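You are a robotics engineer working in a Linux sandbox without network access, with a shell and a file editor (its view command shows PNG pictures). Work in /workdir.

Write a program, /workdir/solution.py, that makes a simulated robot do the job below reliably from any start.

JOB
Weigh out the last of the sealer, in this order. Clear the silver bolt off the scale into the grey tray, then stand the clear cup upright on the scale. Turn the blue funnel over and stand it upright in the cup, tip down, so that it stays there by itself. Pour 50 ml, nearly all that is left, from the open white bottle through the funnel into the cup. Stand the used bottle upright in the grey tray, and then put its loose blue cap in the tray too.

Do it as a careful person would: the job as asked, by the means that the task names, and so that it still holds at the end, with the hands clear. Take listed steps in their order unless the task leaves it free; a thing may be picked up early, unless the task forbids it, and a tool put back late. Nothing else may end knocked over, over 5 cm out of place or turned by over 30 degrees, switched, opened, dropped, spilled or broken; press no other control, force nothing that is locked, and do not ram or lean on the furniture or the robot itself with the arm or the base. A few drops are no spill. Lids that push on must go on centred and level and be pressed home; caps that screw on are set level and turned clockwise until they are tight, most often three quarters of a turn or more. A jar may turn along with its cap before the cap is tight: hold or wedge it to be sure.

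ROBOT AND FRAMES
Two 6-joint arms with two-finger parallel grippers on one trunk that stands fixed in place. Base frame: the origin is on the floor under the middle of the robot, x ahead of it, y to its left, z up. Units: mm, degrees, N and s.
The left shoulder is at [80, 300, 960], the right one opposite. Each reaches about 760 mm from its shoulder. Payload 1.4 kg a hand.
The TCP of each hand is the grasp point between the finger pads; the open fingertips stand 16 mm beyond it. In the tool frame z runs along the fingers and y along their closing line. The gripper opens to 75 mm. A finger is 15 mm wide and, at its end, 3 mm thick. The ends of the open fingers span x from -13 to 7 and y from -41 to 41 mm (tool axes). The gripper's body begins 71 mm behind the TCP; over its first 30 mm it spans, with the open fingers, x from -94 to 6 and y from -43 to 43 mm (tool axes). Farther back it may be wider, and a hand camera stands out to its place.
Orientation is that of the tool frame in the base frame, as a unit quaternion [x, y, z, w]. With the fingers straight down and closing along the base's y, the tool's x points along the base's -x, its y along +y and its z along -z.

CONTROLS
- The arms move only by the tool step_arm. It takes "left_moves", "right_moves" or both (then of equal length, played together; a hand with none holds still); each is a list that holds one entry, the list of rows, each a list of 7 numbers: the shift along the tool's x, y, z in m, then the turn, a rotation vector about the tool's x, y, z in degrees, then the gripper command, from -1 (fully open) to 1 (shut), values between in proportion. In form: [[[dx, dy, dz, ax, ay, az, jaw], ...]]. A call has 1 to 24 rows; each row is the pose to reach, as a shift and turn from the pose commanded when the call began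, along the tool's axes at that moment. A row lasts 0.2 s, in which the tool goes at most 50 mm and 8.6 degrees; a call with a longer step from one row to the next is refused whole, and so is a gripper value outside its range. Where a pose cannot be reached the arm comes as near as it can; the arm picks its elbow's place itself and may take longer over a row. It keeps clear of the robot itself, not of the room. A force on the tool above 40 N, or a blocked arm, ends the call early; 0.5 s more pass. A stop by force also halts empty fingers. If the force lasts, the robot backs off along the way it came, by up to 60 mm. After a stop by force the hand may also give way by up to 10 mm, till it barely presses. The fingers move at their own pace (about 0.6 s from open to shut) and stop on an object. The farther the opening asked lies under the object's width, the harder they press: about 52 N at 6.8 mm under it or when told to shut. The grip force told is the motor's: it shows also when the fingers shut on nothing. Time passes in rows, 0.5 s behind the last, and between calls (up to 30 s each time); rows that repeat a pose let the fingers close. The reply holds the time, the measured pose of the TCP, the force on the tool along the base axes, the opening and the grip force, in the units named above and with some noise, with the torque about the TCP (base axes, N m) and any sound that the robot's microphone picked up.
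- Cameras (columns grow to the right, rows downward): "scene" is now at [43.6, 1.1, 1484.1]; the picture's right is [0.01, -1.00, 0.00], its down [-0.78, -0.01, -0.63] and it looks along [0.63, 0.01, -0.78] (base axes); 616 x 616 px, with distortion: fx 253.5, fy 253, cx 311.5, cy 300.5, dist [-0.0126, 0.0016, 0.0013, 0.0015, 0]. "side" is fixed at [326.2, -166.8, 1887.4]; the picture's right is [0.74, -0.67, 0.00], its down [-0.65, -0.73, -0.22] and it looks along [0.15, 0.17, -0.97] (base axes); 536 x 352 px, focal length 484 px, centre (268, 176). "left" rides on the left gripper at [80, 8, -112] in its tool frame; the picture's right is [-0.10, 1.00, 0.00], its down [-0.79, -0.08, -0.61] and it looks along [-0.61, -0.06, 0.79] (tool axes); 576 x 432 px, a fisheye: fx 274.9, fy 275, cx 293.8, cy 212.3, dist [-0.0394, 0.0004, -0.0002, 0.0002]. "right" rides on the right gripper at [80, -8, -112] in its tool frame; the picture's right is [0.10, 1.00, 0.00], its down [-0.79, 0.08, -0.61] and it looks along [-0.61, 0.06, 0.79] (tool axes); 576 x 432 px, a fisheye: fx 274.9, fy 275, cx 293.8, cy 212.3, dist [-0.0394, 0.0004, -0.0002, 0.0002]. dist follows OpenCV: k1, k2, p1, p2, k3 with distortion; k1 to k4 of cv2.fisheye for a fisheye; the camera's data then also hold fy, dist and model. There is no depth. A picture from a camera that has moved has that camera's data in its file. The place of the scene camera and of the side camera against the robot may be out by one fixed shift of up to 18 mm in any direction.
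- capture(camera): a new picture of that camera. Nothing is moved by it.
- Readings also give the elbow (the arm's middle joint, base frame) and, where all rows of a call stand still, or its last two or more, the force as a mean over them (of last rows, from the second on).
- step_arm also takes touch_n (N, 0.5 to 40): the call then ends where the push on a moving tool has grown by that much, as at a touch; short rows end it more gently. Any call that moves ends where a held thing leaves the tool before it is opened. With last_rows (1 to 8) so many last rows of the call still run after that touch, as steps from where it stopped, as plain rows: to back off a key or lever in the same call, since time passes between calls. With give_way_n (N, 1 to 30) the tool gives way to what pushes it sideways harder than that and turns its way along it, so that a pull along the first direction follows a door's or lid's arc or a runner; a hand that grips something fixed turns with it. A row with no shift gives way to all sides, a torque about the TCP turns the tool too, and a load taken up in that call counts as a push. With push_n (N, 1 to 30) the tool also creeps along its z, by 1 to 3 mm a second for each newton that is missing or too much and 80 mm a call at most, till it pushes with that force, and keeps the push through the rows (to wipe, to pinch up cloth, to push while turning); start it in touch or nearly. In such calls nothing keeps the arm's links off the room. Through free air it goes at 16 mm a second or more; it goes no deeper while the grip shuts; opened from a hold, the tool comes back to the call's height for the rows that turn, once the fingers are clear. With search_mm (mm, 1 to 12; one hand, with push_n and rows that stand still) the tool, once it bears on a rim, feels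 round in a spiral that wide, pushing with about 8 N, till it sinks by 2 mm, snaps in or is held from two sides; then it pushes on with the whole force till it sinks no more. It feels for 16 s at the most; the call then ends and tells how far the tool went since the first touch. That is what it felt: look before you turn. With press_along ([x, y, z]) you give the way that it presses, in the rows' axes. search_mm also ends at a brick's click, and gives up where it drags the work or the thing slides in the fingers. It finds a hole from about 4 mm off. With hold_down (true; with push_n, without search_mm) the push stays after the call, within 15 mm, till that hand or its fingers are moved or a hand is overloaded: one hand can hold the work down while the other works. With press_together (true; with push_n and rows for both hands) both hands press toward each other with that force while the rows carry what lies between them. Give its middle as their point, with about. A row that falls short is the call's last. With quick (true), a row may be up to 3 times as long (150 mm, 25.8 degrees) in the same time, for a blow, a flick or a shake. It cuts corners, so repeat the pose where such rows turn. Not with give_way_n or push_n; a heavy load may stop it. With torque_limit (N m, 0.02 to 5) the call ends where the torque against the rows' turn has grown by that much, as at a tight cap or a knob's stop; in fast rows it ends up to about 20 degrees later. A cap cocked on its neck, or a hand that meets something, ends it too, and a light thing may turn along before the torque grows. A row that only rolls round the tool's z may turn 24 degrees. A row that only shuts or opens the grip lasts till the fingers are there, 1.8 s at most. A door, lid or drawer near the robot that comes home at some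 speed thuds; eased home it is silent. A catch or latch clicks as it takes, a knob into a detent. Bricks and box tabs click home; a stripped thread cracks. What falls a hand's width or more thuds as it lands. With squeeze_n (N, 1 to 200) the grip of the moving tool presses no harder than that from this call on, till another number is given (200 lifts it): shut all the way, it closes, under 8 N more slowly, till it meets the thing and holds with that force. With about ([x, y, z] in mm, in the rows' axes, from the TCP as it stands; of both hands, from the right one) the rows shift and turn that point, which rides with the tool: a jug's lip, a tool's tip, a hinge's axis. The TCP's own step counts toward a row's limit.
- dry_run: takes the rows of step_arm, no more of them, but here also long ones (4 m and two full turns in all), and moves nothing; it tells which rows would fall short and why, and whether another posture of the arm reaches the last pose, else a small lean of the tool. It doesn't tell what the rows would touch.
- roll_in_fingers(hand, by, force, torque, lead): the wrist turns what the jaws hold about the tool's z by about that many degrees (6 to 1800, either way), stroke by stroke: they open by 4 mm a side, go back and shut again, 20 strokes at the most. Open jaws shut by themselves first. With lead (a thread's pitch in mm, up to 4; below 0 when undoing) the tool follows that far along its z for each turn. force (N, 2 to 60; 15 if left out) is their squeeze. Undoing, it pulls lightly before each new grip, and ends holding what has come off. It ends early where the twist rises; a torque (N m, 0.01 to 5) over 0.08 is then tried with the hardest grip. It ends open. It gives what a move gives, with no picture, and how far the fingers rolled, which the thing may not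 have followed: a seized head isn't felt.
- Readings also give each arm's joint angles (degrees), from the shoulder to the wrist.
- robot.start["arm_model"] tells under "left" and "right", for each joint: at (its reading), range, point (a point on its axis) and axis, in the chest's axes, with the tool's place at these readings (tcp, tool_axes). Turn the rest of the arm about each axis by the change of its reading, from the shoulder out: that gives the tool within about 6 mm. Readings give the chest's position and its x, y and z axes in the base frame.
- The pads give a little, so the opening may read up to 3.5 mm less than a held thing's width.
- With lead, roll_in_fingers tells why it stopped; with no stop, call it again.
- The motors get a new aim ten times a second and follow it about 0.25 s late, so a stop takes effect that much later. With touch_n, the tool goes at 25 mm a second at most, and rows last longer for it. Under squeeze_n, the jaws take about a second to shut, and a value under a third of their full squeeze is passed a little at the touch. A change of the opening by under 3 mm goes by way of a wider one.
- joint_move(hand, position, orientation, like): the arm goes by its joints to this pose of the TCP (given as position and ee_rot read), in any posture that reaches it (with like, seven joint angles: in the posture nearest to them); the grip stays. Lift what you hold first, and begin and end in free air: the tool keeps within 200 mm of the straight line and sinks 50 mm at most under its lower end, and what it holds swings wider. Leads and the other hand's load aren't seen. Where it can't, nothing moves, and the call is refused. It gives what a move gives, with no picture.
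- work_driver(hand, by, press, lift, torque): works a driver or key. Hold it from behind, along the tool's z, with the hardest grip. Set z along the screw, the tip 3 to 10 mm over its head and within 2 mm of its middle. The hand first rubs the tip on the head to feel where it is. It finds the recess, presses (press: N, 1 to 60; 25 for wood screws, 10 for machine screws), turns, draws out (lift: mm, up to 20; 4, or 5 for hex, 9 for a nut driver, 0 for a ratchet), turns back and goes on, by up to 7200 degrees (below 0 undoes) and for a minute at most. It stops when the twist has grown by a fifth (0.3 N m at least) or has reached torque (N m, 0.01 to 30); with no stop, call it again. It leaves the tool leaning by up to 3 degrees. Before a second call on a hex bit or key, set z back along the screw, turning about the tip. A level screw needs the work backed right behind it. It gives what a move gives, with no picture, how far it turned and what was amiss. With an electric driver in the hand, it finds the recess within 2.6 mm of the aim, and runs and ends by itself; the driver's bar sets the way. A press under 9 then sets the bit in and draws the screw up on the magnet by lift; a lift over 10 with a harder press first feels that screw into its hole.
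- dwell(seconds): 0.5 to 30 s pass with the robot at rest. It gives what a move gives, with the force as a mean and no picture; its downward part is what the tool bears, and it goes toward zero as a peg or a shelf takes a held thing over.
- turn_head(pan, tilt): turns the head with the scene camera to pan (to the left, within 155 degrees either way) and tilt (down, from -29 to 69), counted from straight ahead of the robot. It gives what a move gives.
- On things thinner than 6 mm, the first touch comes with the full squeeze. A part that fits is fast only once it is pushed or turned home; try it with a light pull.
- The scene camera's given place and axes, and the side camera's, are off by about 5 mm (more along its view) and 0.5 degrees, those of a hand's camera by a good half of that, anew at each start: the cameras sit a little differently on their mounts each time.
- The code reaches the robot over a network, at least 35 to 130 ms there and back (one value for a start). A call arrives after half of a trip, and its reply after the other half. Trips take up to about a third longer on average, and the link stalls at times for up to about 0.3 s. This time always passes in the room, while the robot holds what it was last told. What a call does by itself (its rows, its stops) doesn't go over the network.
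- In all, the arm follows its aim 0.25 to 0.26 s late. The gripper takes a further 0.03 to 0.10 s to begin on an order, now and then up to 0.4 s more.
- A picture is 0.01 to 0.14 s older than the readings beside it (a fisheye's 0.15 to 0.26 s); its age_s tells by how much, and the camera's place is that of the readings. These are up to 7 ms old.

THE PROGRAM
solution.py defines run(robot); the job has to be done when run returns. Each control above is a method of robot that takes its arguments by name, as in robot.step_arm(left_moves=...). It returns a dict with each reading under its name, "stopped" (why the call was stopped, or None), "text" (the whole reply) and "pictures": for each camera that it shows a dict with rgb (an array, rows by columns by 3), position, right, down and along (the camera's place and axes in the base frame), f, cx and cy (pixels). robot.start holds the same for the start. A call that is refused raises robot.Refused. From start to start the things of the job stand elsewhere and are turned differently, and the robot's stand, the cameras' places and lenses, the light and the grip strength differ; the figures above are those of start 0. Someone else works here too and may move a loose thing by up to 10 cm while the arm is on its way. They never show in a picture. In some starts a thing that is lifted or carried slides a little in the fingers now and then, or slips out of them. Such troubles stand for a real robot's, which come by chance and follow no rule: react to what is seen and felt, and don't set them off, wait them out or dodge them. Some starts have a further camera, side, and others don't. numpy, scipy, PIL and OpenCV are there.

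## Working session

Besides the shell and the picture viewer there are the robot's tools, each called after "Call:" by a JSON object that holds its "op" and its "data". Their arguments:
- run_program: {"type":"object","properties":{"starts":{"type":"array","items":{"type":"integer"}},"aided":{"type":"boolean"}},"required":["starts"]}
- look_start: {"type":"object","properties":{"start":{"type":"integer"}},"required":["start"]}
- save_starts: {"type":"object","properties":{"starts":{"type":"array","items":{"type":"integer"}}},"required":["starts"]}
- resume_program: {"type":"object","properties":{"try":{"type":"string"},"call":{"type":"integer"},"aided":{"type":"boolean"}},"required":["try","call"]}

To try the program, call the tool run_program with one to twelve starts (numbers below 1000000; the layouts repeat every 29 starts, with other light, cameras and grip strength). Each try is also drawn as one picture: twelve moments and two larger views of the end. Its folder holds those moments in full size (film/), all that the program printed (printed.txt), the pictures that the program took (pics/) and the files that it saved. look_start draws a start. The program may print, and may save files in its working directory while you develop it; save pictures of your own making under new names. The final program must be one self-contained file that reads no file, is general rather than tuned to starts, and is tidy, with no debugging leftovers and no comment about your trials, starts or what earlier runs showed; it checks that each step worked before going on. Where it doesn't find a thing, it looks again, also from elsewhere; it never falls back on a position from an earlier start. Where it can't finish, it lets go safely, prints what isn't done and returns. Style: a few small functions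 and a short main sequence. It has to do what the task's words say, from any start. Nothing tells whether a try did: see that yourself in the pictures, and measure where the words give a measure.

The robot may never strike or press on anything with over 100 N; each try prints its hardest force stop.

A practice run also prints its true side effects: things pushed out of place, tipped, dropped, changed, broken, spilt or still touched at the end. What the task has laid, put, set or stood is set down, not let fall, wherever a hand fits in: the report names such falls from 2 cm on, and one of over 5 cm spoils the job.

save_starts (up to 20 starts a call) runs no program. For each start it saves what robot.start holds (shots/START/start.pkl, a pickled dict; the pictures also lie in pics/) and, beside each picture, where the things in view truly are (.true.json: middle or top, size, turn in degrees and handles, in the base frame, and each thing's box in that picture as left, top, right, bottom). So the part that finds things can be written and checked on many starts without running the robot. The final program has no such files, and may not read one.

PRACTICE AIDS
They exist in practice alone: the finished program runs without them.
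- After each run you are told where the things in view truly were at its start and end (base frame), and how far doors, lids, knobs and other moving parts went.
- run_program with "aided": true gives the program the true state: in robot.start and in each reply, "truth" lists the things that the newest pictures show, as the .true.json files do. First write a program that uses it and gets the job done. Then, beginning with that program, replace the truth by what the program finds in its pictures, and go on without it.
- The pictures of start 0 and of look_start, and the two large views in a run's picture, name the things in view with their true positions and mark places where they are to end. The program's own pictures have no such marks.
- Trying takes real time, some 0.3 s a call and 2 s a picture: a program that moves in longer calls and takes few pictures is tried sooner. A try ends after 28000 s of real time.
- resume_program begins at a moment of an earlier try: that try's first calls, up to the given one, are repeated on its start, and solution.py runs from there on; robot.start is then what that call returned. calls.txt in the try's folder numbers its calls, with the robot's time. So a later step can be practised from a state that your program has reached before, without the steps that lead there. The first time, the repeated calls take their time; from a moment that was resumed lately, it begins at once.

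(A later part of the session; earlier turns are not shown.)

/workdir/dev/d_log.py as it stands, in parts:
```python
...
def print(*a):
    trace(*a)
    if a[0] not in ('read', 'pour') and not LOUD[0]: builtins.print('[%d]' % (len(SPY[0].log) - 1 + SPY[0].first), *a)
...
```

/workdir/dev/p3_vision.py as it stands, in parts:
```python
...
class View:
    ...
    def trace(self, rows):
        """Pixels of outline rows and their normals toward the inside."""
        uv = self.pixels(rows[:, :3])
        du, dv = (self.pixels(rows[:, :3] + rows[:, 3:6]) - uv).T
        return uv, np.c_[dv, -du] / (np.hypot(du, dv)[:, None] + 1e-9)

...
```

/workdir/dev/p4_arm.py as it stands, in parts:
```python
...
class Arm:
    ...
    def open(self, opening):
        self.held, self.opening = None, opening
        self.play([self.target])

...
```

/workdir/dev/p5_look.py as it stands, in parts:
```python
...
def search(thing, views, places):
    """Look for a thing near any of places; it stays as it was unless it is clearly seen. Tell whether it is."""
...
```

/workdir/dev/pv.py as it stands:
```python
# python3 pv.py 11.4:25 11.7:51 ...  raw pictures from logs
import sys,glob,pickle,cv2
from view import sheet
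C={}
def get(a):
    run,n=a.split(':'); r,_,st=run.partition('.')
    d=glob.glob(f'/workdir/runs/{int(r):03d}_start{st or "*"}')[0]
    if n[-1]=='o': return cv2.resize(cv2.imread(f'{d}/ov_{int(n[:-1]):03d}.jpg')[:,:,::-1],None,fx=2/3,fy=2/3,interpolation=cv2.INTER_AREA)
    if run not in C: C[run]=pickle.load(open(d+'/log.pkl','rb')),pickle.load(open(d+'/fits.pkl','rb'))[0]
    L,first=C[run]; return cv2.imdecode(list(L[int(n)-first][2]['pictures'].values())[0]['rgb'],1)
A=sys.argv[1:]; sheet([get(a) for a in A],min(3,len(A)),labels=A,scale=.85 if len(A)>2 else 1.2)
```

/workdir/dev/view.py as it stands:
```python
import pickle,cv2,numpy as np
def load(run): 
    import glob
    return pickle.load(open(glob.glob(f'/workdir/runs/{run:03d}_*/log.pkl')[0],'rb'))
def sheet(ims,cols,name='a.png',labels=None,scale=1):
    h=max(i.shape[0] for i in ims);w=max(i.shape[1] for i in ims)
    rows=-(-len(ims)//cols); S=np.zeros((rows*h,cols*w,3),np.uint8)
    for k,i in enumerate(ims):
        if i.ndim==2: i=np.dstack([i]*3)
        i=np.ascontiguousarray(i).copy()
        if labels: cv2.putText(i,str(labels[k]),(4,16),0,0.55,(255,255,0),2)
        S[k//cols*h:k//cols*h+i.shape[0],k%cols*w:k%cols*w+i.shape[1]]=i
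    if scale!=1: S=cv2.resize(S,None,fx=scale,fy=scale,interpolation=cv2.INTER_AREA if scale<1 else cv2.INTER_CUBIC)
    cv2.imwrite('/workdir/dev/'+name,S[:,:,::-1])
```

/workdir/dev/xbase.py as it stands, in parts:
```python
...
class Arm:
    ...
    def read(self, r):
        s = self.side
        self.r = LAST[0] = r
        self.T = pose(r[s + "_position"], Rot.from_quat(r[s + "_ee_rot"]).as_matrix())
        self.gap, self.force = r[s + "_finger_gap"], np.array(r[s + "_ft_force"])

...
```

```bash
cd /workdir/dev; for s in 47 10 60; do echo == $s; grep -n "locate bolt\|Trouble\|STOP\|true bolt" ../runs/012_start$s/trace.txt | cut -c1-140 | head -42; done
```

```text
== 47
10:[8] locate bolt 3 4 0.81 [-1.2 -1.8 -0.5] 0
13:[12] locate bolt 1 9 0.83 [-0.2  1.2 -0.5] 0
15:[13]       true bolt [557. 110. 827.] tilt 0 yaw -70.0
17:[15] locate bolt 1 9 0.20 [-20.1 -15.   -0.5] 262
19:[15] Trouble: the bolt is out of sight
24:[29] locate bolt 3 9 0.63 [ 2.   1.1 -0.5] -11
27:[32] locate bolt 1 9 0.59 [-1.  -0.9 -0.5] -2
30:[35] locate bolt 1 9 0.58 [-1.2 -2.  -0.5] -5
38:[46]       true bolt [557. 108. 827.] tilt 0 yaw -71.0
39:[48]       true bolt [556. 106. 849.] tilt 1 yaw -71.0
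41:[49]       true bolt [ 654. -208.  858.] tilt 2 yaw -35.0
44:[52]       true bolt [ 651. -208.  862.] tilt 1 yaw -35.0
46:[53]       true bolt [ 651. -207.  819.] tilt 1 yaw -35.0
48:[54]       true bolt [ 651. -206.  817.] tilt 1 yaw -34.0
49:[55]       true bolt [ 652. -206.  815.] tilt 1 yaw -34.0
50:[57]       true bolt [ 651. -207.  817.] tilt 1 yaw -35.0
52:[58]       true bolt [ 653. -206.  813.] tilt 0 yaw -34.0
56:[63] locate bolt 1 1 0.45 [ 1.7  7.2 -2. ] 151
== 10
10:[8] locate bolt 3 4 0.79 [-0.4  0.4 -0.5] 3
13:[12] locate bolt 1 9 0.75 [-0.4 -0.6 -0.5] 0
16:[15] locate bolt 1 9 0.53 [-6.6  1.2 -0.5] -6
19:[18] locate bolt 1 9 0.75 [-0.8 -0.2 -0.5] 0
22:[21] locate bolt 1 9 0.31 [-5.   0.2 -0.5] 6
25:[24] locate bolt 1 9 0.76 [-0.1 -0.2 -0.5] 0
28:[27] locate bolt 1 9 0.27 [-60.1  12.   -0.5] -75
30:[27] Trouble: the bolt is out of sight
35:[41] locate bolt 3 9 0.78 [-2.7  1.2 -0.5] 6
38:[44] locate bolt 1 9 0.78 [ 0.3 -0.8 -0.5] 0
41:[47] locate bolt 1 9 0.64 [-3.6 -0.8 -0.5] -3
44:[50] locate bolt 1 9 0.72 [-0.7 -0.2 -0.5] 0
47:[53] locate bolt 1 9 0.26 [-59.7  11.   -0.5] -75
49:[53] Trouble: the bolt is out of sight
54:[67] locate bolt 3 9 0.79 [-1.5  1.2 -0.5] 6
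57:[70] locate bolt 1 9 0.75 [-0.5  0.2 -0.5] 0
60:[73] locate bolt 1 9 0.59 [-3.6 -0.7 -0.5] 0
66:[84]       true bolt [533.  34. 845.] tilt 2 yaw 5.0
68:[85]       true bolt [ 630. -214.  864.] tilt 2 yaw 7.0
71:[88]       true bolt [ 633. -210.  866.] tilt 2 yaw 7.0
73:[89]       true bolt [ 634. -209.  819.] tilt 2 yaw 8.0
75:[90]       true bolt [ 634. -209.  816.] tilt 2 yaw 8.0
76:[91]       true bolt [ 637. -209.  819.] tilt 1 yaw 7.0
78:[92]       true bolt [ 639. -208.  813.] tilt 2 yaw 8.0
80:[93]       true bolt [ 640. -208.  813.] tilt 0 yaw 7.0
81:[94]       true bolt [ 636. -209.  813.] tilt 0 yaw 7.0
85:[97] locate bolt 1 1 0.59 [ 3. -6. -2.] 2
436:[494]       true bolt [ 637. -211.  813.] tilt 0 yaw 8.0
== 60
10:[8] locate bolt 3 4 0.87 [-0.8  0.2 -0.5] 1
13:[12] locate bolt 1 9 0.70 [-2.8  2.2 -0.5] 1
16:[15] locate bolt 1 9 0.73 [-4.   2.3 -0.5] 7
19:[18] locate bolt 1 9 0.72 [-4.   2.3 -0.5] 10
22:[21] locate bolt 1 9 0.71 [-3.1  2.2 -0.5] -2
24:[22] STOP stopped in row 13 (left hand): the force on the tool passed its limit at 40 N (the readings are from after the stop); the comma
25:[22] Trouble: the left arm stopped: stopped in row 13 (left hand): the force on the tool passed its limit at 40 N (the readings are from 
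26:[26] STOP stopped in row 2 (left hand): the force on the tool passed its limit at 40 N (the readings are from after the stop); the comman
30:[34] STOP stopped (left hand): the force on the tool passed its limit at 40 N (the readings are from after the stop); the commanded pose 
31:[35] locate bolt 1 9 0.51 [32.8  4.2 -0.5] 1
34:[38] locate bolt 1 9 0.23 [-3.2  0.2 -0.5] 184
36:[38] Trouble: the bolt is out of sight
41:[52] locate bolt 3 9 0.87 [ 0.2 -0.8 -0.5] -2
44:[55] locate bolt 1 9 0.66 [ 0.2  0.2 -0.5] 4
46:[56] STOP stopped in row 3 (left hand): the force on the tool passed its limit at 40 N (the readings are from after the stop); the comman
47:[56] Trouble: the left arm stopped: stopped in row 3 (left hand): the force on the tool passed its limit at 40 N (the readings are from a
52:[69] locate bolt 1 9 0.56 [-2.3  2.2 -0.5] -2
55:[72] locate bolt 1 9 0.72 [-3.2  3.1 -0.5] -2
58:[75] locate bolt 1 9 0.67 [-3.2  2.4 -0.5] 4
62:[83]       true bolt [606.  84. 866.] tilt 1 yaw 62.0
64:[84]       true bolt [589.  12. 902.] tilt 3 yaw 58.0
66:[85]       true bolt [591.  10. 909.] tilt 4 yaw 58.0
68:[87]       true bolt [591.   7. 911.] tilt 4 yaw 58.0
71:[90]       true bolt [587.   8. 904.] tilt 4 yaw 58.0
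73:[91]       true bolt [590.   6. 914.] tilt 5 yaw 58.0
75:[93]       true bolt [592.   5. 911.] tilt 5 yaw 58.0
78:[96]       true bolt [597.   3. 906.] tilt 6 yaw 59.0
80:[97]       true bolt [608.  -3. 865.] tilt 6 yaw 58.0
82:[98]       true bolt [594.   4. 852.] tilt 2 yaw 58.0
83:[99]       true bolt [596.   4. 850.] tilt 2 yaw 58.0
84:[100]       true bolt [601.   1. 847.] tilt 3 yaw 58.0
85:[101]       true bolt [591.   5. 835.] tilt 0 yaw 58.0
87:[102]       true bolt [599.   0. 827.] tilt 2 yaw 58.0
89:[103]       true bolt [599.   0. 827.] tilt 0 yaw 58.0
92:[107] locate bolt 1 9 0.69 [-4.9  3.5 -0.5] 2
96:[112] locate bolt 1 9 0.73 [-1.5 -1.  -0.5] 2
104:[126]       true bolt [596.   1. 851.] tilt 2 yaw 59.0
106:[127]       true bolt [ 662. -255.  862.] tilt 1 yaw -12.0
108:[128]       true bolt [ 660. -256.  860.] tilt 2 yaw -12.0
110:[130]       true bolt [ 657. -257.  856.] tilt 2 yaw -12.0
112:[131]       true bolt [ 659. -257.  813.] tilt 1 yaw -12.0
114:[134]       true bolt [ 659. -257.  820.] tilt 1 yaw -12.0
```

View /workdir/dev/a.png

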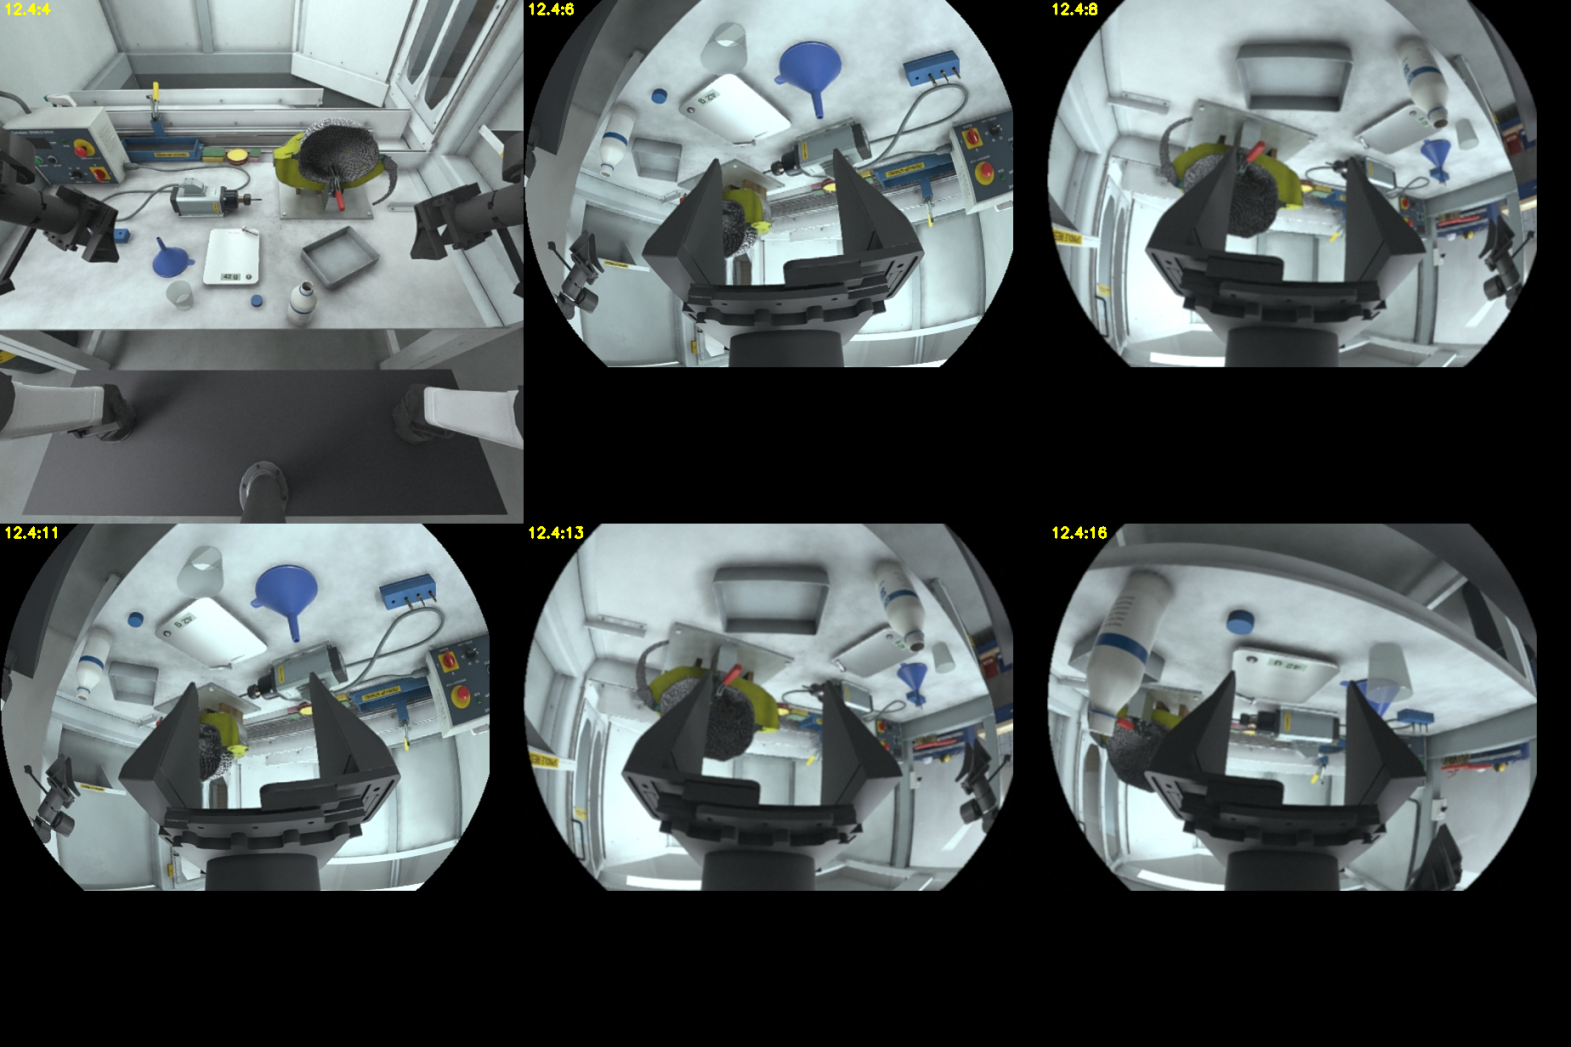

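```bash
cd /workdir/dev; awk '/== pour/{f=1} /== stow_bottle/{f=0} f' ../runs/012_start10/trace.txt | grep -v "look l\|moved" | sed 's/sca .*fun/fun/; s/; cap.*//' | cut -c1-170 | head -150
```

```text
[195] == pour cpu 77
[198] look r err [-1.3  3.9 -0.1] [ 1.6  0.6 -2.8] gap 75.0 fun 0.50/0.7 (3 0 0) t180/180; bot 0.59/0.8 (0 1 0)
[201] look r err [-1.5  2.6  0.6] [ 1.6  0.4 -2.7] gap 75.0 fun 0.47/0.4 (3 0 0) t180/180; bot 0.56/1.0 (-4 -2 0)
[204] look r err [-2.   0.9  1.1] [ 1.5  0.5 -2.7] gap 75.0 fun 0.34/0.3 (3 -0 0) t180/180; bot 0.54/0.6 (-4 -3 0)
[205] settle () 1 [ 0.2 -0.3 -0.6] [-0.  -0.  -0.2]
[208]       true laminate sealer bottle [ 445. -168.  907.] tilt 3 yaw 5.0
[210] look r err [-2.6  0.5  0.3] [ 1.5  0.7 -2.8] gap 63.2 fun 0.40/0.4 (2 -0 0) t180/180; bot 0.65/0.4 (-8 -5 2) t3/3
[210] pour 140.0 80
[211]       true laminate sealer bottle [ 658.   42. 1015.] tilt 62 yaw 73.0
[213] look r err [ 3.1 -1.1 -3.3] [ 1.6  2.1 -2.2] gap 63.2 fun 0.66/0.5 (1 1 0) t180/180; bot 0.72/0.4 (-2 -6 3) t62/62; cup 0.71/0.7 (-1 0 0)
[214]       true laminate sealer bottle [ 665.   42. 1027.] tilt 82 yaw 78.0
[215]       true laminate sealer bottle [ 665.   43. 1034.] tilt 83 yaw 78.0
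[216]       true laminate sealer bottle [ 664.   43. 1027.] tilt 82 yaw 78.0
[217]       true laminate sealer bottle [ 664.   43. 1031.] tilt 83 yaw 78.0
[218]       true laminate sealer bottle [ 665.   43. 1035.] tilt 83 yaw 78.0
[218] settle (4,) 5 [ 0.   0.7 -2.8] [0.2 0.4 0.1]
[219]       true laminate sealer bottle [ 664.   43. 1005.] tilt 83 yaw 78.0
[221]       true laminate sealer bottle [ 665.   44. 1013.] tilt 84 yaw 78.0
[221] settle (4,) 3 [ 1.3 -0.2 -0.4] [-0.1 -0.1 -0. ]
[224] look r err [ 2.8 -0.2 -4. ] [ 2.1  2.4 -1.5] gap 63.2 fun 0.70/0.2 (1 1 0) t180/180; bot 0.70/0.4 (-1 -8 3) t84/84; cup 0.62/0.6 (-1 1 0)
[226] read 42 0.905 0.093
[228] look r err [ 3.  -0.1 -4.4] [ 2.2  2.5 -1.4] gap 63.2 fun 0.70/0.2 (1 1 0) t180/180; bot 0.70/0.4 (-2 -8 2) t84/84; cup 0.62/0.6 (-1 1 0)
[230] read 42 0.904 0.097
[231]       true laminate sealer bottle [ 665.   43. 1019.] tilt 87 yaw 79.0
[231] settle (7,) 1 [ 0.6 -0.2 -0.4] [ 0.4  0.2 -0.1]
[234] look r err [ 3.   0.2 -4.5] [ 2.3  2.6 -1.3] gap 63.2 fun 0.66/0.2 (1 1 0) t180/180; bot 0.66/0.4 (-1 -9 1) t87/87; cup 0.62/0.7 (-1 1 0)
[236] read 42 0.898 0.094
[238] look r err [ 3.1  0.2 -4.5] [ 2.3  2.6 -1.3] gap 63.2 fun 0.70/0.2 (2 1 0) t180/180; bot 0.67/0.4 (-1 -9 1) t87/86; cup 0.61/0.7 (-1 1 0)
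[240] read 42 0.9 0.095
[241]       true laminate sealer bottle [ 666.   43. 1019.] tilt 89 yaw 80.0
[241] settle (7,) 1 [ 0.3 -0.3 -6.9] [-0.   0.6  0. ]
[244] look r err [ 3.6 -0.3 -4.6] [ 2.4  2.6 -1.3] gap 63.2 fun 0.72/0.2 (2 1 0) t180/180; bot 0.66/0.4 (-1 -9 1) t89/89; cup 0.56/0.6 (-1 1 0)
[246] read 42 0.9 0.093
[248] look r err [ 3.3 -0.1 -4.4] [ 2.4  2.6 -1.2] gap 63.2 fun 0.68/0.2 (2 1 0) t180/180; bot 0.69/0.4 (-1 -9 1) t89/89; cup 0.59/0.7 (-1 1 0)
[250] read 42 0.898 0.093
[251]       true laminate sealer bottle [ 666.   42. 1023.] tilt 92 yaw 81.0
[251] settle (7,) 1 [-0.2  0.8 -6.7] [0.1 0.7 0.1]
[254] look r err [ 3.9 -0.9 -4.7] [ 2.4  2.6 -1.1] gap 63.2 fun 0.72/0.2 (2 1 0) t180/180; bot 0.64/0.4 (-2 -8 0) t92/92; cup 0.55/0.6 (-1 1 0)
[256] read 42 0.898 0.09
[258] look r err [ 4.1 -1.3 -4.7] [ 2.5  2.6 -1.1] gap 63.2 fun 0.72/0.2 (2 1 0) t180/180; bot 0.64/0.4 (-2 -9 1) t92/92; cup 0.58/0.6 (-1 1 0)
[260] read 42 0.901 0.094
[261]       true laminate sealer bottle [ 665.   44. 1025.] tilt 95 yaw 81.0
[262]       true laminate sealer bottle [ 666.   45. 1031.] tilt 96 yaw 82.0
[262] settle (7,) 2 [ 1.4 -1.5 -2.9] [-0.  -0.1 -0.2]
[265] look r err [ 4.  -1.  -4.6] [ 2.5  2.6 -0.9] gap 63.2 fun 0.73/0.2 (2 1 0) t180/180; bot 0.60/0.4 (-1 -10 2) t95/96; cup 0.63/0.6 (-2 1 0)
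[267] read 47 0.879 0.081
[269] look r err [ 4.  -0.8 -4.5] [ 2.6  2.6 -0.9] gap 63.2 fun 0.74/0.2 (1 0 0) t180/180; bot 0.60/0.4 (-2 -10 2) t96/96; cup 0.67/0.6 (-2 1 0)
[271] read 48 0.888 0.014
[274] look r err [ 4.1 -0.9 -4.7] [ 2.6  2.6 -0.9] gap 63.1 fun 0.71/0.2 (1 1 0) t180/180; bot 0.62/0.4 (-2 -9 1) t96/96; cup 0.70/0.6 (-1 1 0)
[276] read 50 0.776 0.031
[278] look r err [ 4.1 -0.9 -4.9] [ 2.6  2.7 -0.9] gap 63.1 fun 0.70/0.2 (2 1 0) t180/180; bot 0.62/0.4 (-1 -10 2) t96/96; cup 0.70/0.6 (-1 1 0)
[280] read 50 0.786 0.032
[281]       true laminate sealer bottle [ 665.   45. 1040.] tilt 99 yaw 83.0
[281] settle (7,) 1 [ 0.9 -1.   0.4] [ 0.1 -0.3  0.1]
[284] look r err [ 3.8 -0.1 -4.1] [ 2.7  2.7 -0.7] gap 63.1 fun 0.74/0.2 (2 0 0) t180/180; bot 0.60/0.4 (-1 -10 2) t99/99; cup 0.80/0.5 (-1 1 0)
[286] read 67 0.796 0.043
[288] look r err [ 3.9 -0.1 -4. ] [ 2.7  2.7 -0.7] gap 63.1 fun 0.74/0.2 (2 0 0) t180/180; bot 0.62/0.4 (-1 -8 1) t99/99; cup 0.81/0.5 (-1 0 0)
[290] read 71 0.818 0.055
[293] look r err [ 4.  -0.3 -4.2] [ 2.7  2.7 -0.8] gap 63.1 fun 0.70/0.2 (2 0 0) t180/180; bot 0.63/0.4 (-1 -8 1) t99/99; cup 0.83/0.5 (-1 0 0)
[295] read 73 0.747 0.008
[297] look r err [ 4.  -0.4 -4.3] [ 2.7  2.7 -0.8] gap 63.1 fun 0.75/0.2 (2 0 0) t180/180; bot 0.61/0.4 (-1 -8 0) t99/99; cup 0.77/0.6 (-1 0 0)
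[299] read 73 0.737 0.009
[302] look r err [ 3.9 -0.4 -4.4] [ 2.7  2.7 -0.8] gap 63.1 fun 0.67/0.2 (2 0 0) t180/180; bot 0.63/0.4 (-1 -9 1) t99/99; cup 0.72/0.6 (-1 0 0)
[304] read 73 0.734 0.043
[306] look r err [ 3.9 -0.4 -4.3] [ 2.8  2.7 -0.8] gap 63.1 fun 0.65/0.2 (2 0 0) t180/180; bot 0.61/0.4 (-1 -9 0) t99/99; cup 0.71/0.6 (-1 0 0)
[308] read 73 0.726 0.042
[311] look r err [ 4.  -0.6 -4.3] [ 2.8  2.7 -0.9] gap 63.1 fun 0.75/0.2 (2 -0 0) t180/180; bot 0.61/0.4 (-1 -9 1) t99/99; cup 0.79/0.6 (-1 0 0)
[313] read 74 0.821 0.081
[315] look r err [ 4.  -0.6 -4.3] [ 2.8  2.8 -0.8] gap 63.1 fun 0.75/0.2 (2 0 0) t180/180; bot 0.61/0.4 (-1 -9 1) t99/99; cup 0.80/0.6 (-1 0 0)
[317] read 74 0.829 0.084
[318]       true laminate sealer bottle [ 664.   44. 1044.] tilt 102 yaw 84.0
[318] settle (7,) 1 [ 0.8 -1.9 -1.4] [ 0.3 -0.4 -0. ]
[321] look r err [ 4.  -0.6 -4.5] [ 2.8  2.8 -0.6] gap 63.1 fun 0.78/0.2 (2 0 0) t180/180; bot 0.61/0.4 (-2 -10 1) t103/102; cup 0.65/0.4 (-1 0 0)
[323] read 77 0.838 0.096
[325] look r err [ 4.1 -0.6 -4.4] [ 2.8  2.8 -0.6] gap 63.1 fun 0.72/0.2 (2 0 0) t180/180; bot 0.62/0.4 (-2 -8 1) t102/102; cup 0.84/0.4 (-1 0 0)
[327] read 77 0.836 0.085
[328]       true laminate sealer bottle [ 664.   43. 1050.] tilt 105 yaw 84.0
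[328] settle (7,) 1 [ 0.7 -2.2  0.4] [ 0.3 -0.9 -0.4]
[331] look r err [ 4.4 -0.6 -4.5] [ 2.8  2.7 -0.5] gap 63.0 fun 0.73/0.2 (2 0 0) t180/180; bot 0.62/0.4 (-1 -9 0) t105/105; cup 0.74/0.3 (-1 0 0)
[333] read 86 0.808 0.023
[335] look r err [ 4.4 -0.6 -4.5] [ 2.8  2.7 -0.5] gap 63.0 fun 0.71/0.2 (2 0 0) t180/180; bot 0.61/0.4 (-1 -9 0) t105/105; cup 0.78/0.3 (-1 0 0)
[337] read 87 0.824 0.022
[340] look r err [ 4.4 -0.6 -4.6] [ 2.8  2.7 -0.4] gap 63.0 fun 0.69/0.2 (2 0 0) t180/180; bot 0.62/0.4 (-1 -9 0) t105/105; cup 0.82/0.3 (-1 0 0)
[342] read 87 0.743 0.003
[344] look r err [ 4.4 -0.4 -4.6] [ 2.8  2.7 -0.4] gap 63.0 fun 0.70/0.2 (2 0 0) t180/180; bot 0.63/0.4 (-1 -9 -0) t105/105; cup 0.82/0.3 (-1 0 0)
[346] read 37 0.741 0.002
[349] look r err [ 4.4 -0.3 -4.8] [ 2.8  2.7 -0.4] gap 63.0 fun 0.63/0.2 (2 0 0) t180/180; bot 0.63/0.4 (-1 -9 -0) t106/105; cup 0.84/0.3 (-1 -0 0)
[351] read 87 0.757 0.007
[353] look r err [ 4.3 -0.3 -4.9] [ 2.8  2.7 -0.5] gap 63.0 fun 0.63/0.2 (2 -0 0) t180/180; bot 0.63/0.4 (-1 -10 -0) t106/105; cup 0.83/0.3 (-1 -0 0)
[355] read 87 0.75 0.007
[358] look r err [ 4.3 -0.5 -4.8] [ 2.8  2.7 -0.5] gap 63.0 fun 0.68/0.2 (2 -0 0) t180/180; bot 0.64/0.4 (-1 -10 1) t105/105; cup 0.80/0.3 (-1 -0 0)
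[360] read 87 0.834 0.023
[361]       true laminate sealer bottle [ 663.   44. 1051.] tilt 106 yaw 85.0
[361] settle (7,) 1 [-0.  -0.3 -0.2] [ 0.1 -0.7  0.2]
[364] look r err [ 4.7 -0.7 -5.2] [ 2.8  2.7 -0.5] gap 63.0 fun 0.72/0.2 (2 0 0) t180/180; bot 0.62/0.4 (-1 -9 -0) t106/106; cup 0.71/0.3 (-1 -0 0)
[366] read 87 0.842 0.02
[368] look r err [ 4.8 -0.7 -5.2] [ 2.8  2.7 -0.5] gap 63.0 fun 0.72/0.2 (2 0 0) t180/180; bot 0.62/0.4 (-1 -8 -0) t106/106; cup 0.72/0.3 (-1 -0 0)
[370] read 87 0.836 0.017
[371]       true laminate sealer bottle [ 662.   46. 1053.] tilt 107 yaw 85.0
[371] settle (7,) 1 [-0.9  1.2  0.3] [-0.1 -1.   0.3]
[374] look r err [ 4.8 -0.8 -5.3] [ 2.7  2.7 -0.4] gap 63.0 fun 0.66/0.2 (3 1 0) t180/180; bot 0.65/0.4 (-1 -8 -0) t107/107; cup 0.77/0.3 (-0 -0 0)
[376] read 88 0.781 0.003
[378] look r err [ 4.9 -0.7 -5.1] [ 2.7  2.7 -0.4] gap 63.0 fun 0.68/0.2 (3 1 0) t180/180; bot 0.65/0.4 (-1 -8 -0) t107/107; cup 0.78/0.3 (-0 -0 0)
[380] read 88 0.78 0.007
[383] look r err [ 4.9 -0.6 -5. ] [ 2.7  2.7 -0.4] gap 63.0 fun 0.67/0.2 (3 1 0) t180/180; bot 0.64/0.4 (-1 -9 -1) t107/107; cup 0.81/0.3 (-0 -0 0)
[385] read 89 0.71 0.001
[387] look r err [ 4.9 -0.7 -5. ] [ 2.7  2.7 -0.4] gap 63.0 fun 0.67/0.2 (2 0 0) t180/180; bot 0.65/0.4 (-1 -9 -1) t107/107; cup 0.84/0.3 (-0 -0 0)
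[389] read 39 0.712 0.001
[392] look r err [ 4.9 -0.5 -5.1] [ 2.7  2.7 -0.4] gap 63.0 fun 0.62/0.2 (2 0 0) t180/180; bot 0.61/0.4 (-1 -9 0) t107/107; cup 0.81/0.3 (-1 -0 0)
[394] read 89 0.709 0.001
[396] look r err [ 4.8 -0.5 -5.1] [ 2.7  2.7 -0.4] gap 63.0 fun 0.61/0.2 (2 0 0) t180/180; bot 0.64/0.4 (-1 -9 0) t107/107; cup 0.85/0.3 (-0 -0 0)
[398] read 89 0.721 0.008
[401] look r err [ 4.7 -0.5 -5.1] [ 2.7  2.6 -0.4] gap 63.0 fun 0.67/0.2 (2 -0 0) t180/180; bot 0.63/0.4 (-1 -9 0) t107/107; cup 0.77/0.3 (-0 -0 0)
[403] read 89 0.805 0.026
[405] look r err [ 4.7 -0.5 -5.1] [ 2.7  2.6 -0.4] gap 63.0 fun 0.68/0.2 (2 0 0) t180/180; bot 0.62/0.4 (-1 -8 0) t107/107; cup 0.81/0.3 (-0 -0 0)
[407] read 89 0.805 0.017
[408]       true laminate sealer bottle [ 660.   47. 1056.] tilt 108 yaw 86.0
[408] settle (7,) 1 [-0.6  0.9  1.9] [ 0.3 -0.8  0.3]
[411] look r err [ 4.3  0.1 -4.9] [ 2.7  2.7 -0.3] gap 63.0 fun 0.64/0.2 (2 0 0) t180/180; bot 0.62/0.4 (-1 -9 -0) t108/108; cup 0.75/0.3 (-1 -0 0)
[413] read 90 0.816 0.055
[415] look r err [ 4.2  0.5 -5. ] [ 2.7  2.7 -0.2] gap 63.0 fun 0.66/0.2 (2 0 0) t180/180; bot 0.63/0.4 (-1 -9 -0) t108/108; cup 0.74/0.3 (-1 -0 0)
[417] read 90 0.811 0.051
[418]       true laminate sealer bottle [ 661.   45. 1058.] tilt 109 yaw 86.0
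[418] settle (7,) 1 [-0.2 -1.1  2.2] [ 0.2 -0.6 -0.1]
[421] look r err [ 4.1  0.8 -4.7] [ 2.8  2.7 -0.2] gap 63.0 fun 0.65/0.2 (3 0 0) t180/180; bot 0.64/0.4 (-1 -9 -0) t109/109; cup 0.79/0.3 (-1 -0 0)
[423] read 91 0.823 0.049
[425] look r err [ 4.1  0.9 -4.7] [ 2.8  2.7 -0.1] gap 63.0 fun 0.64/0.2 (3 0 0) t180/180; bot 0.65/0.4 (-1 -9 -0) t109/109; cup 0.82/0.3 (-0 0 0)
[427] read 91 0.817 0.047
[428] settle (7,) 1 [ 0.4 -1.8  1.3] [ 0.4 -0.7  0.1]
[431] look r err [ 3.9  1.3 -4.6] [ 2.7  2.7 -0. ] gap 63.0 fun 0.66/0.2 (2 0 0) t180/180; bot 0.65/0.4 (-1 -9 -0) t110/110; cup 0.78/0.3 (-0 -0 0)
[433] read 91 0.814 0.043
[435] look r err [ 3.9  1.6 -4.7] [ 2.7  2.7 -0. ] gap 63.0 fun 0.66/0.2 (2 0 0) t180/180; bot 0.64/0.4 (-1 -9 -0) t110/110; cup 0.74/0.2 (-1 -0 0)
[437] read 91 0.805 0.04
[438] settle (7,) 1 [-0.3 -1.7  1.4] [ 0.1 -1.2 -0.1]
[441] look r err [ 4.   1.7 -4.7] [2.7 2.7 0.1] gap 63.0 fun 0.67/0.2 (2 0 0) t180/180; bot 0.66/0.4 (-1 -9 0) t112/111; cup 0.80/0.3 (-0 -0 0)
[443] read 92 0.8 0.039
[445] look r err [ 4.   1.7 -4.8] [2.7 2.7 0.1] gap 63.0 fun 0.65/0.2 (2 0 0) t180/180; bot 0.66/0.4 (-1 -9 0) t111/111; cup 0.82/0.3 (-0 -0 0)
[447] read 92 0.8 0.042
[448]       true laminate sealer bottle [ 655.   41. 1022.] tilt 64 yaw 73.0
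[448] poured 50
```

```bash
cd /workdir/dev; python3 pv.py 12.10:260 12.10:267 12.10:286 12.10:265 12.10:284 12.10:333 && echo ok; ls ../runs/012_start10/ ../runs/012_start10/film | grep -v ov_ | head -60; grep -h "\] pour" ../runs/01[12]_start*/trace.txt; grep -l "\] pour" ../runs/01[12]_start*/trace.txt
```

```text
ok
../runs/012_start10/:
calls.txt
film
film.png
fits.pkl
log.pkl
pics
printed.txt
solution.py
state_104.pkl
state_135.pkl
state_168.pkl
state_195.pkl
state_41.pkl
state_451.pkl
state_470.pkl
state_67.pkl
state_9.pkl
state_clear_bolt.pkl
state_pour.pkl
state_seat_funnel.pkl
state_stand_cup.pkl
state_stand_funnel.pkl
state_stow_bottle.pkl
state_stow_cap.pkl
trace.txt

../runs/012_start10/film:
00_0s.png
01_36s.png
02_72s.png
03_112s.png
04_164s.png
05_225s.png
06_305s.png
07_409s.png
08_567s.png
09_614s.png
10_650s.png
11_681s.png
[152] pour 70.0 70
[261] poured 50
[150] pour 60.00000000000001 60
[306] poured 53
[179] pour 120.0 80
[346] poured 52
[196] pour 60.0 70
[294] poured 51
[297] pour 80.0 70
[484] poured 50
[210] pour 140.0 80
[448] poured 50
[152] pour 120.0 80
[364] poured 51
[156] pour 70.0 60
[349] poured 50
[223] pour 90.00000000000001 60
[349] poured 50
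[141] pour 59.99999999999999 70
[239] poured 50
[171] pour 110.00000000000001 80
[364] poured 50
[151] pour 70.0 60
[313] poured 50
[154] pour 70.0 70
[264] poured 50
[277] pour 100.00000000000001 80
[478] poured 50
[199] pour 120.0 80
[462] poured 51
../runs/011_start0/trace.txt
../runs/011_start1/trace.txt
../runs/011_start18/trace.txt
../runs/011_start2/trace.txt
../runs/011_start9/trace.txt
../runs/012_start10/trace.txt
../runs/012_start12/trace.txt
../runs/012_start15/trace.txt
../runs/012_start21/trace.txt
../runs/012_start26/trace.txt
../runs/012_start47/trace.txt
../runs/012_start5/trace.txt
../runs/012_start6/trace.txt
../runs/012_start60/trace.txt
../runs/012_start7/trace.txt
```

View /workdir/runs/012_start10/film.png

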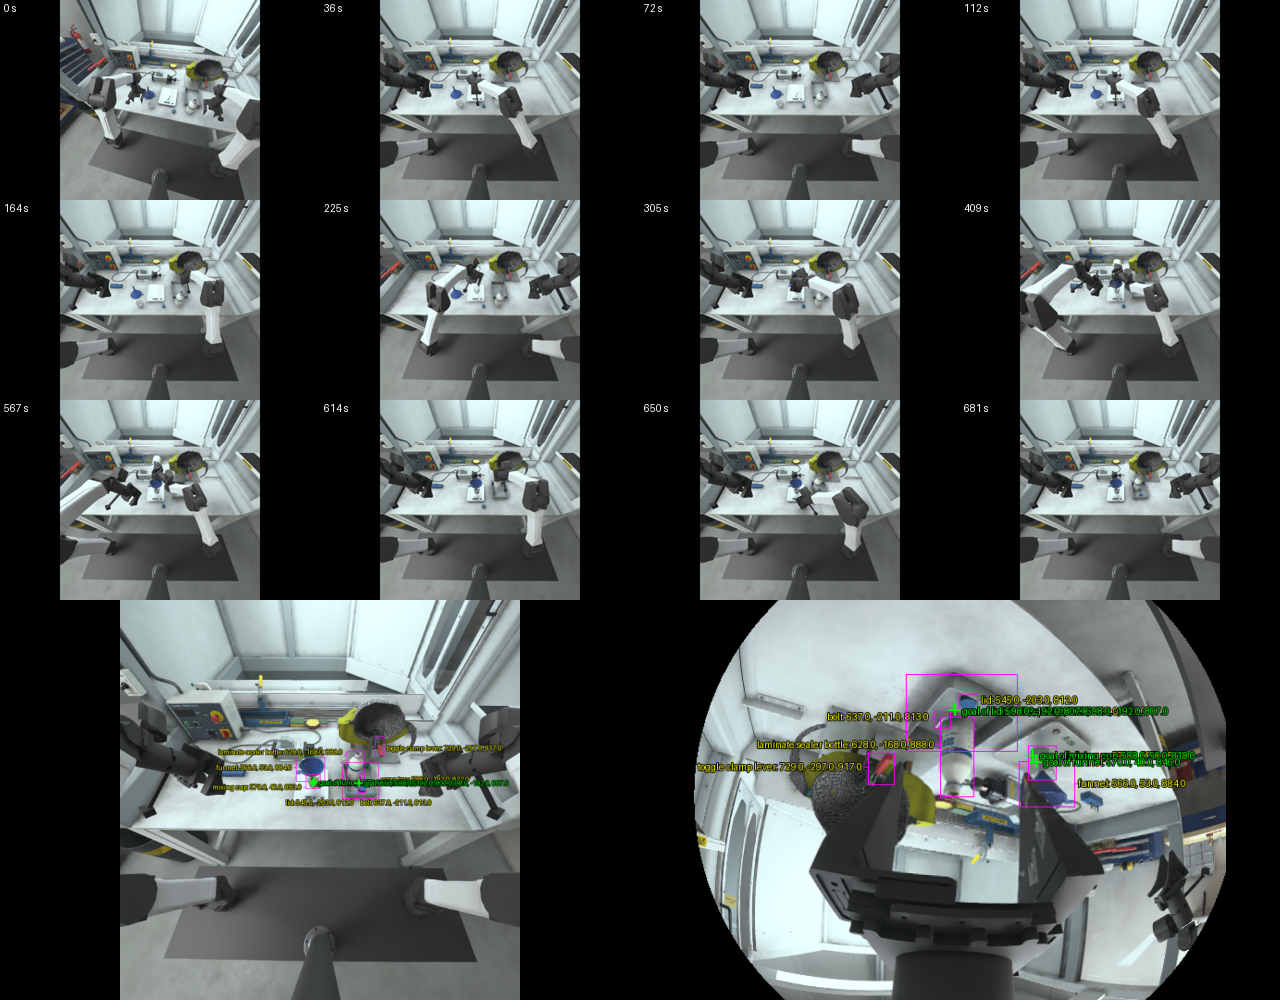

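View /workdir/dev/a.png

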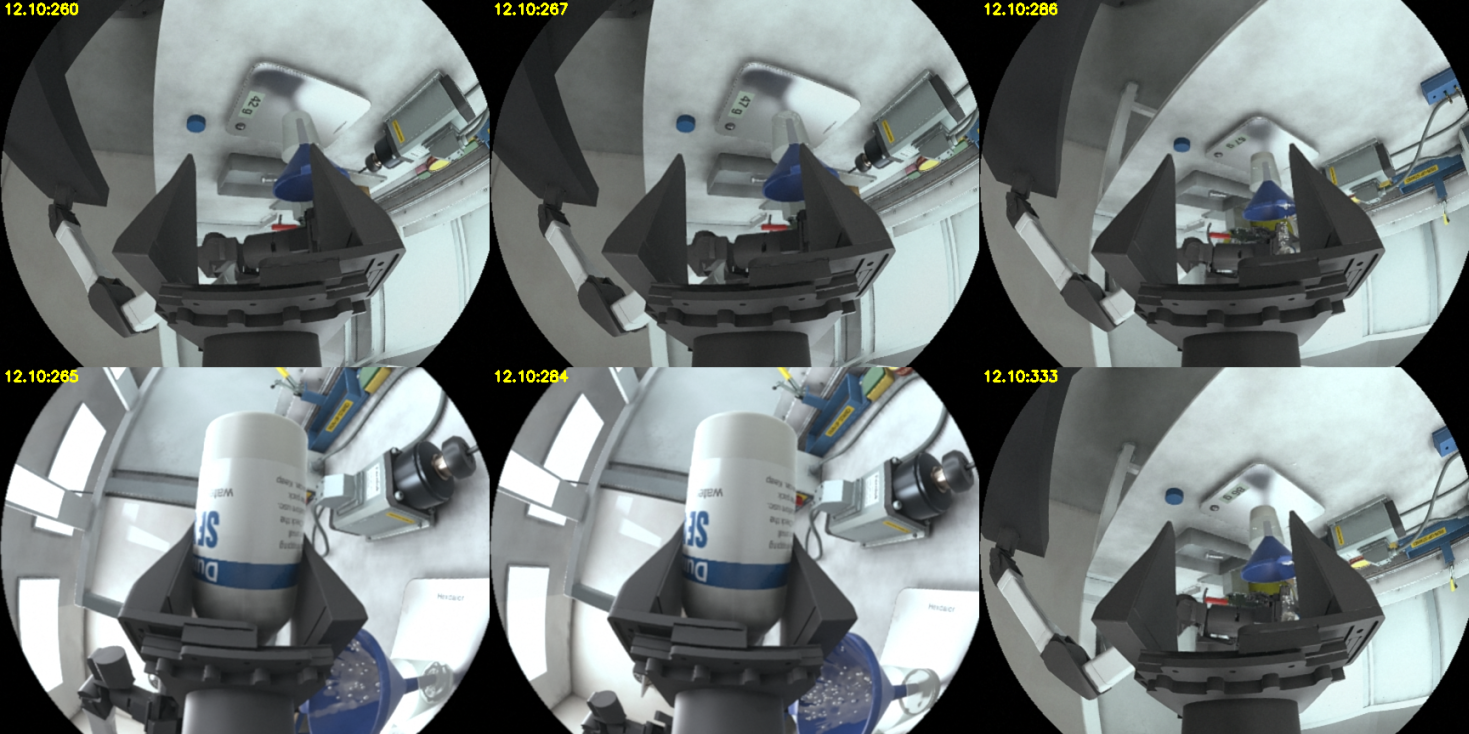

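```bash
cd /workdir/dev; cat > pr.py <<'E'
# pour curves: true tilt -> reading
import sys,glob,re,pickle,numpy as np
for r in sys.argv[1:]:
  r,_,st=r.partition('.')
  for d in sorted(glob.glob(f'/workdir/runs/{int(r):03d}_start{st or "*"}')):
    T=open(d+'/trace.txt').read(); 
    if '] pour ' not in T: continue
    T=T[T.index('] pour '):]; T=T[:T.index('poured')] if 'poured' in T else T
    out=[];t=None; res={}
    for l in T.splitlines():
        m=re.search(r'true laminate.*tilt (\d+)',l)
        if m: t=int(m[1])
        m=re.search(r'read (\d+) ([\d.]+) ([\d.]+)',l)
        if m and float(m[2])>.74 and float(m[3])>.008: res[t]=int(m[1])-42
    print(d[-11:],T.splitlines()[0][7:].replace('.0',' ')[:4],T.splitlines()[0][-3:],' '.join(f'{k}:{v}' for k,v in res.items() if v))
E
python3 pr.py 11 12
```

```text
/011_start0 70    70 97:22 100:37 102:40 104:49 106:50
/011_start1 60 0  60 99:30 102:44 104:46 105:48 106:53
011_start18 120   80 96:11 100:33 103:46 104:47 105:48 106:49 107:52
/011_start2 60    70 97:15 100:36 102:46 104:51
/011_start9 80    70 95:5 98:31 101:37 103:45 104:47 105:50
012_start10 140   80 96:8 99:32 102:35 105:45 106:45 107:47 108:48 109:50
012_start12 120   80 97:27 100:33 104:45 105:49 106:49 108:51
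012_start15 70    60 96:19 99:33 103:48 105:50
012_start21 90 0  60 98:31 101:40 103:43 104:48 106:50
012_start26 59.9  70 96:9 99:32 102:41 103:46 104:49 105:50
012_start47 110   80 96:5 98:31 101:37 103:45 104:48 106:49 107:50
/012_start5 70    60 96:12 99:30 102:42 103:43 104:47 105:49 106:50
/012_start6 70    70 95:1 98:30 101:38 104:47 105:50
012_start60 100   80 97:20 100:35 102:42 103:47 104:49 106:50
/012_start7 120   80 95:7 98:30 101:41 102:41 104:45 105:49 106:49 107:51
```

```bash
cd /workdir/dev; cat view.py; cat > pz.py <<'E'
# python3 pz.py x0,y0,x1,y1 scale 12.10:286 ...  zoomed crops
import sys,glob,pickle,cv2
from view import sheet
C={}
def get(a):
    run,n=a.split(':'); r,_,st=run.partition('.')
    d=glob.glob(f'/workdir/runs/{int(r):03d}_start{st or "*"}')[0]
    if n[-1]=='o': return cv2.resize(cv2.imread(f'{d}/ov_{int(n[:-1]):03d}.jpg')[:,:,::-1],None,fx=2/3,fy=2/3,interpolation=cv2.INTER_AREA)
    if run not in C: C[run]=pickle.load(open(d+'/log.pkl','rb')),pickle.load(open(d+'/fits.pkl','rb'))[0]
    L,first=C[run]; return cv2.imdecode(list(L[int(n)-first][2]['pictures'].values())[0]['rgb'],1)
x0,y0,x1,y1=map(int,sys.argv[1].split(',')); k=float(sys.argv[2]); A=sys.argv[3:]
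sheet([cv2.resize(get(a)[y0:y1,x0:x1],None,fx=k,fy=k,interpolation=cv2.INTER_CUBIC) for a in A],min(3,len(A)),labels=A,scale=1)
E
python3 pz.py 250,100,450,310 2.6 12.10:280 12.10:286 12.10:333 12.10:290 12.10:323 12.10:447 && echo ok
```

```text
import pickle,cv2,numpy as np
def load(run): 
    import glob
    return pickle.load(open(glob.glob(f'/workdir/runs/{run:03d}_*/log.pkl')[0],'rb'))
def sheet(ims,cols,name='a.png',labels=None,scale=1):
    h=max(i.shape[0] for i in ims);w=max(i.shape[1] for i in ims)
    rows=-(-len(ims)//cols); S=np.zeros((rows*h,cols*w,3),np.uint8)
    for k,i in enumerate(ims):
        if i.ndim==2: i=np.dstack([i]*3)
        i=np.ascontiguousarray(i).copy()
        if labels: cv2.putText(i,str(labels[k]),(4,16),0,0.55,(255,255,0),2)
        S[k//cols*h:k//cols*h+i.shape[0],k%cols*w:k%cols*w+i.shape[1]]=i
    if scale!=1: S=cv2.resize(S,None,fx=scale,fy=scale,interpolation=cv2.INTER_AREA if scale<1 else cv2.INTER_CUBIC)
    cv2.imwrite('/workdir/dev/'+name,S[:,:,::-1])
ok
```

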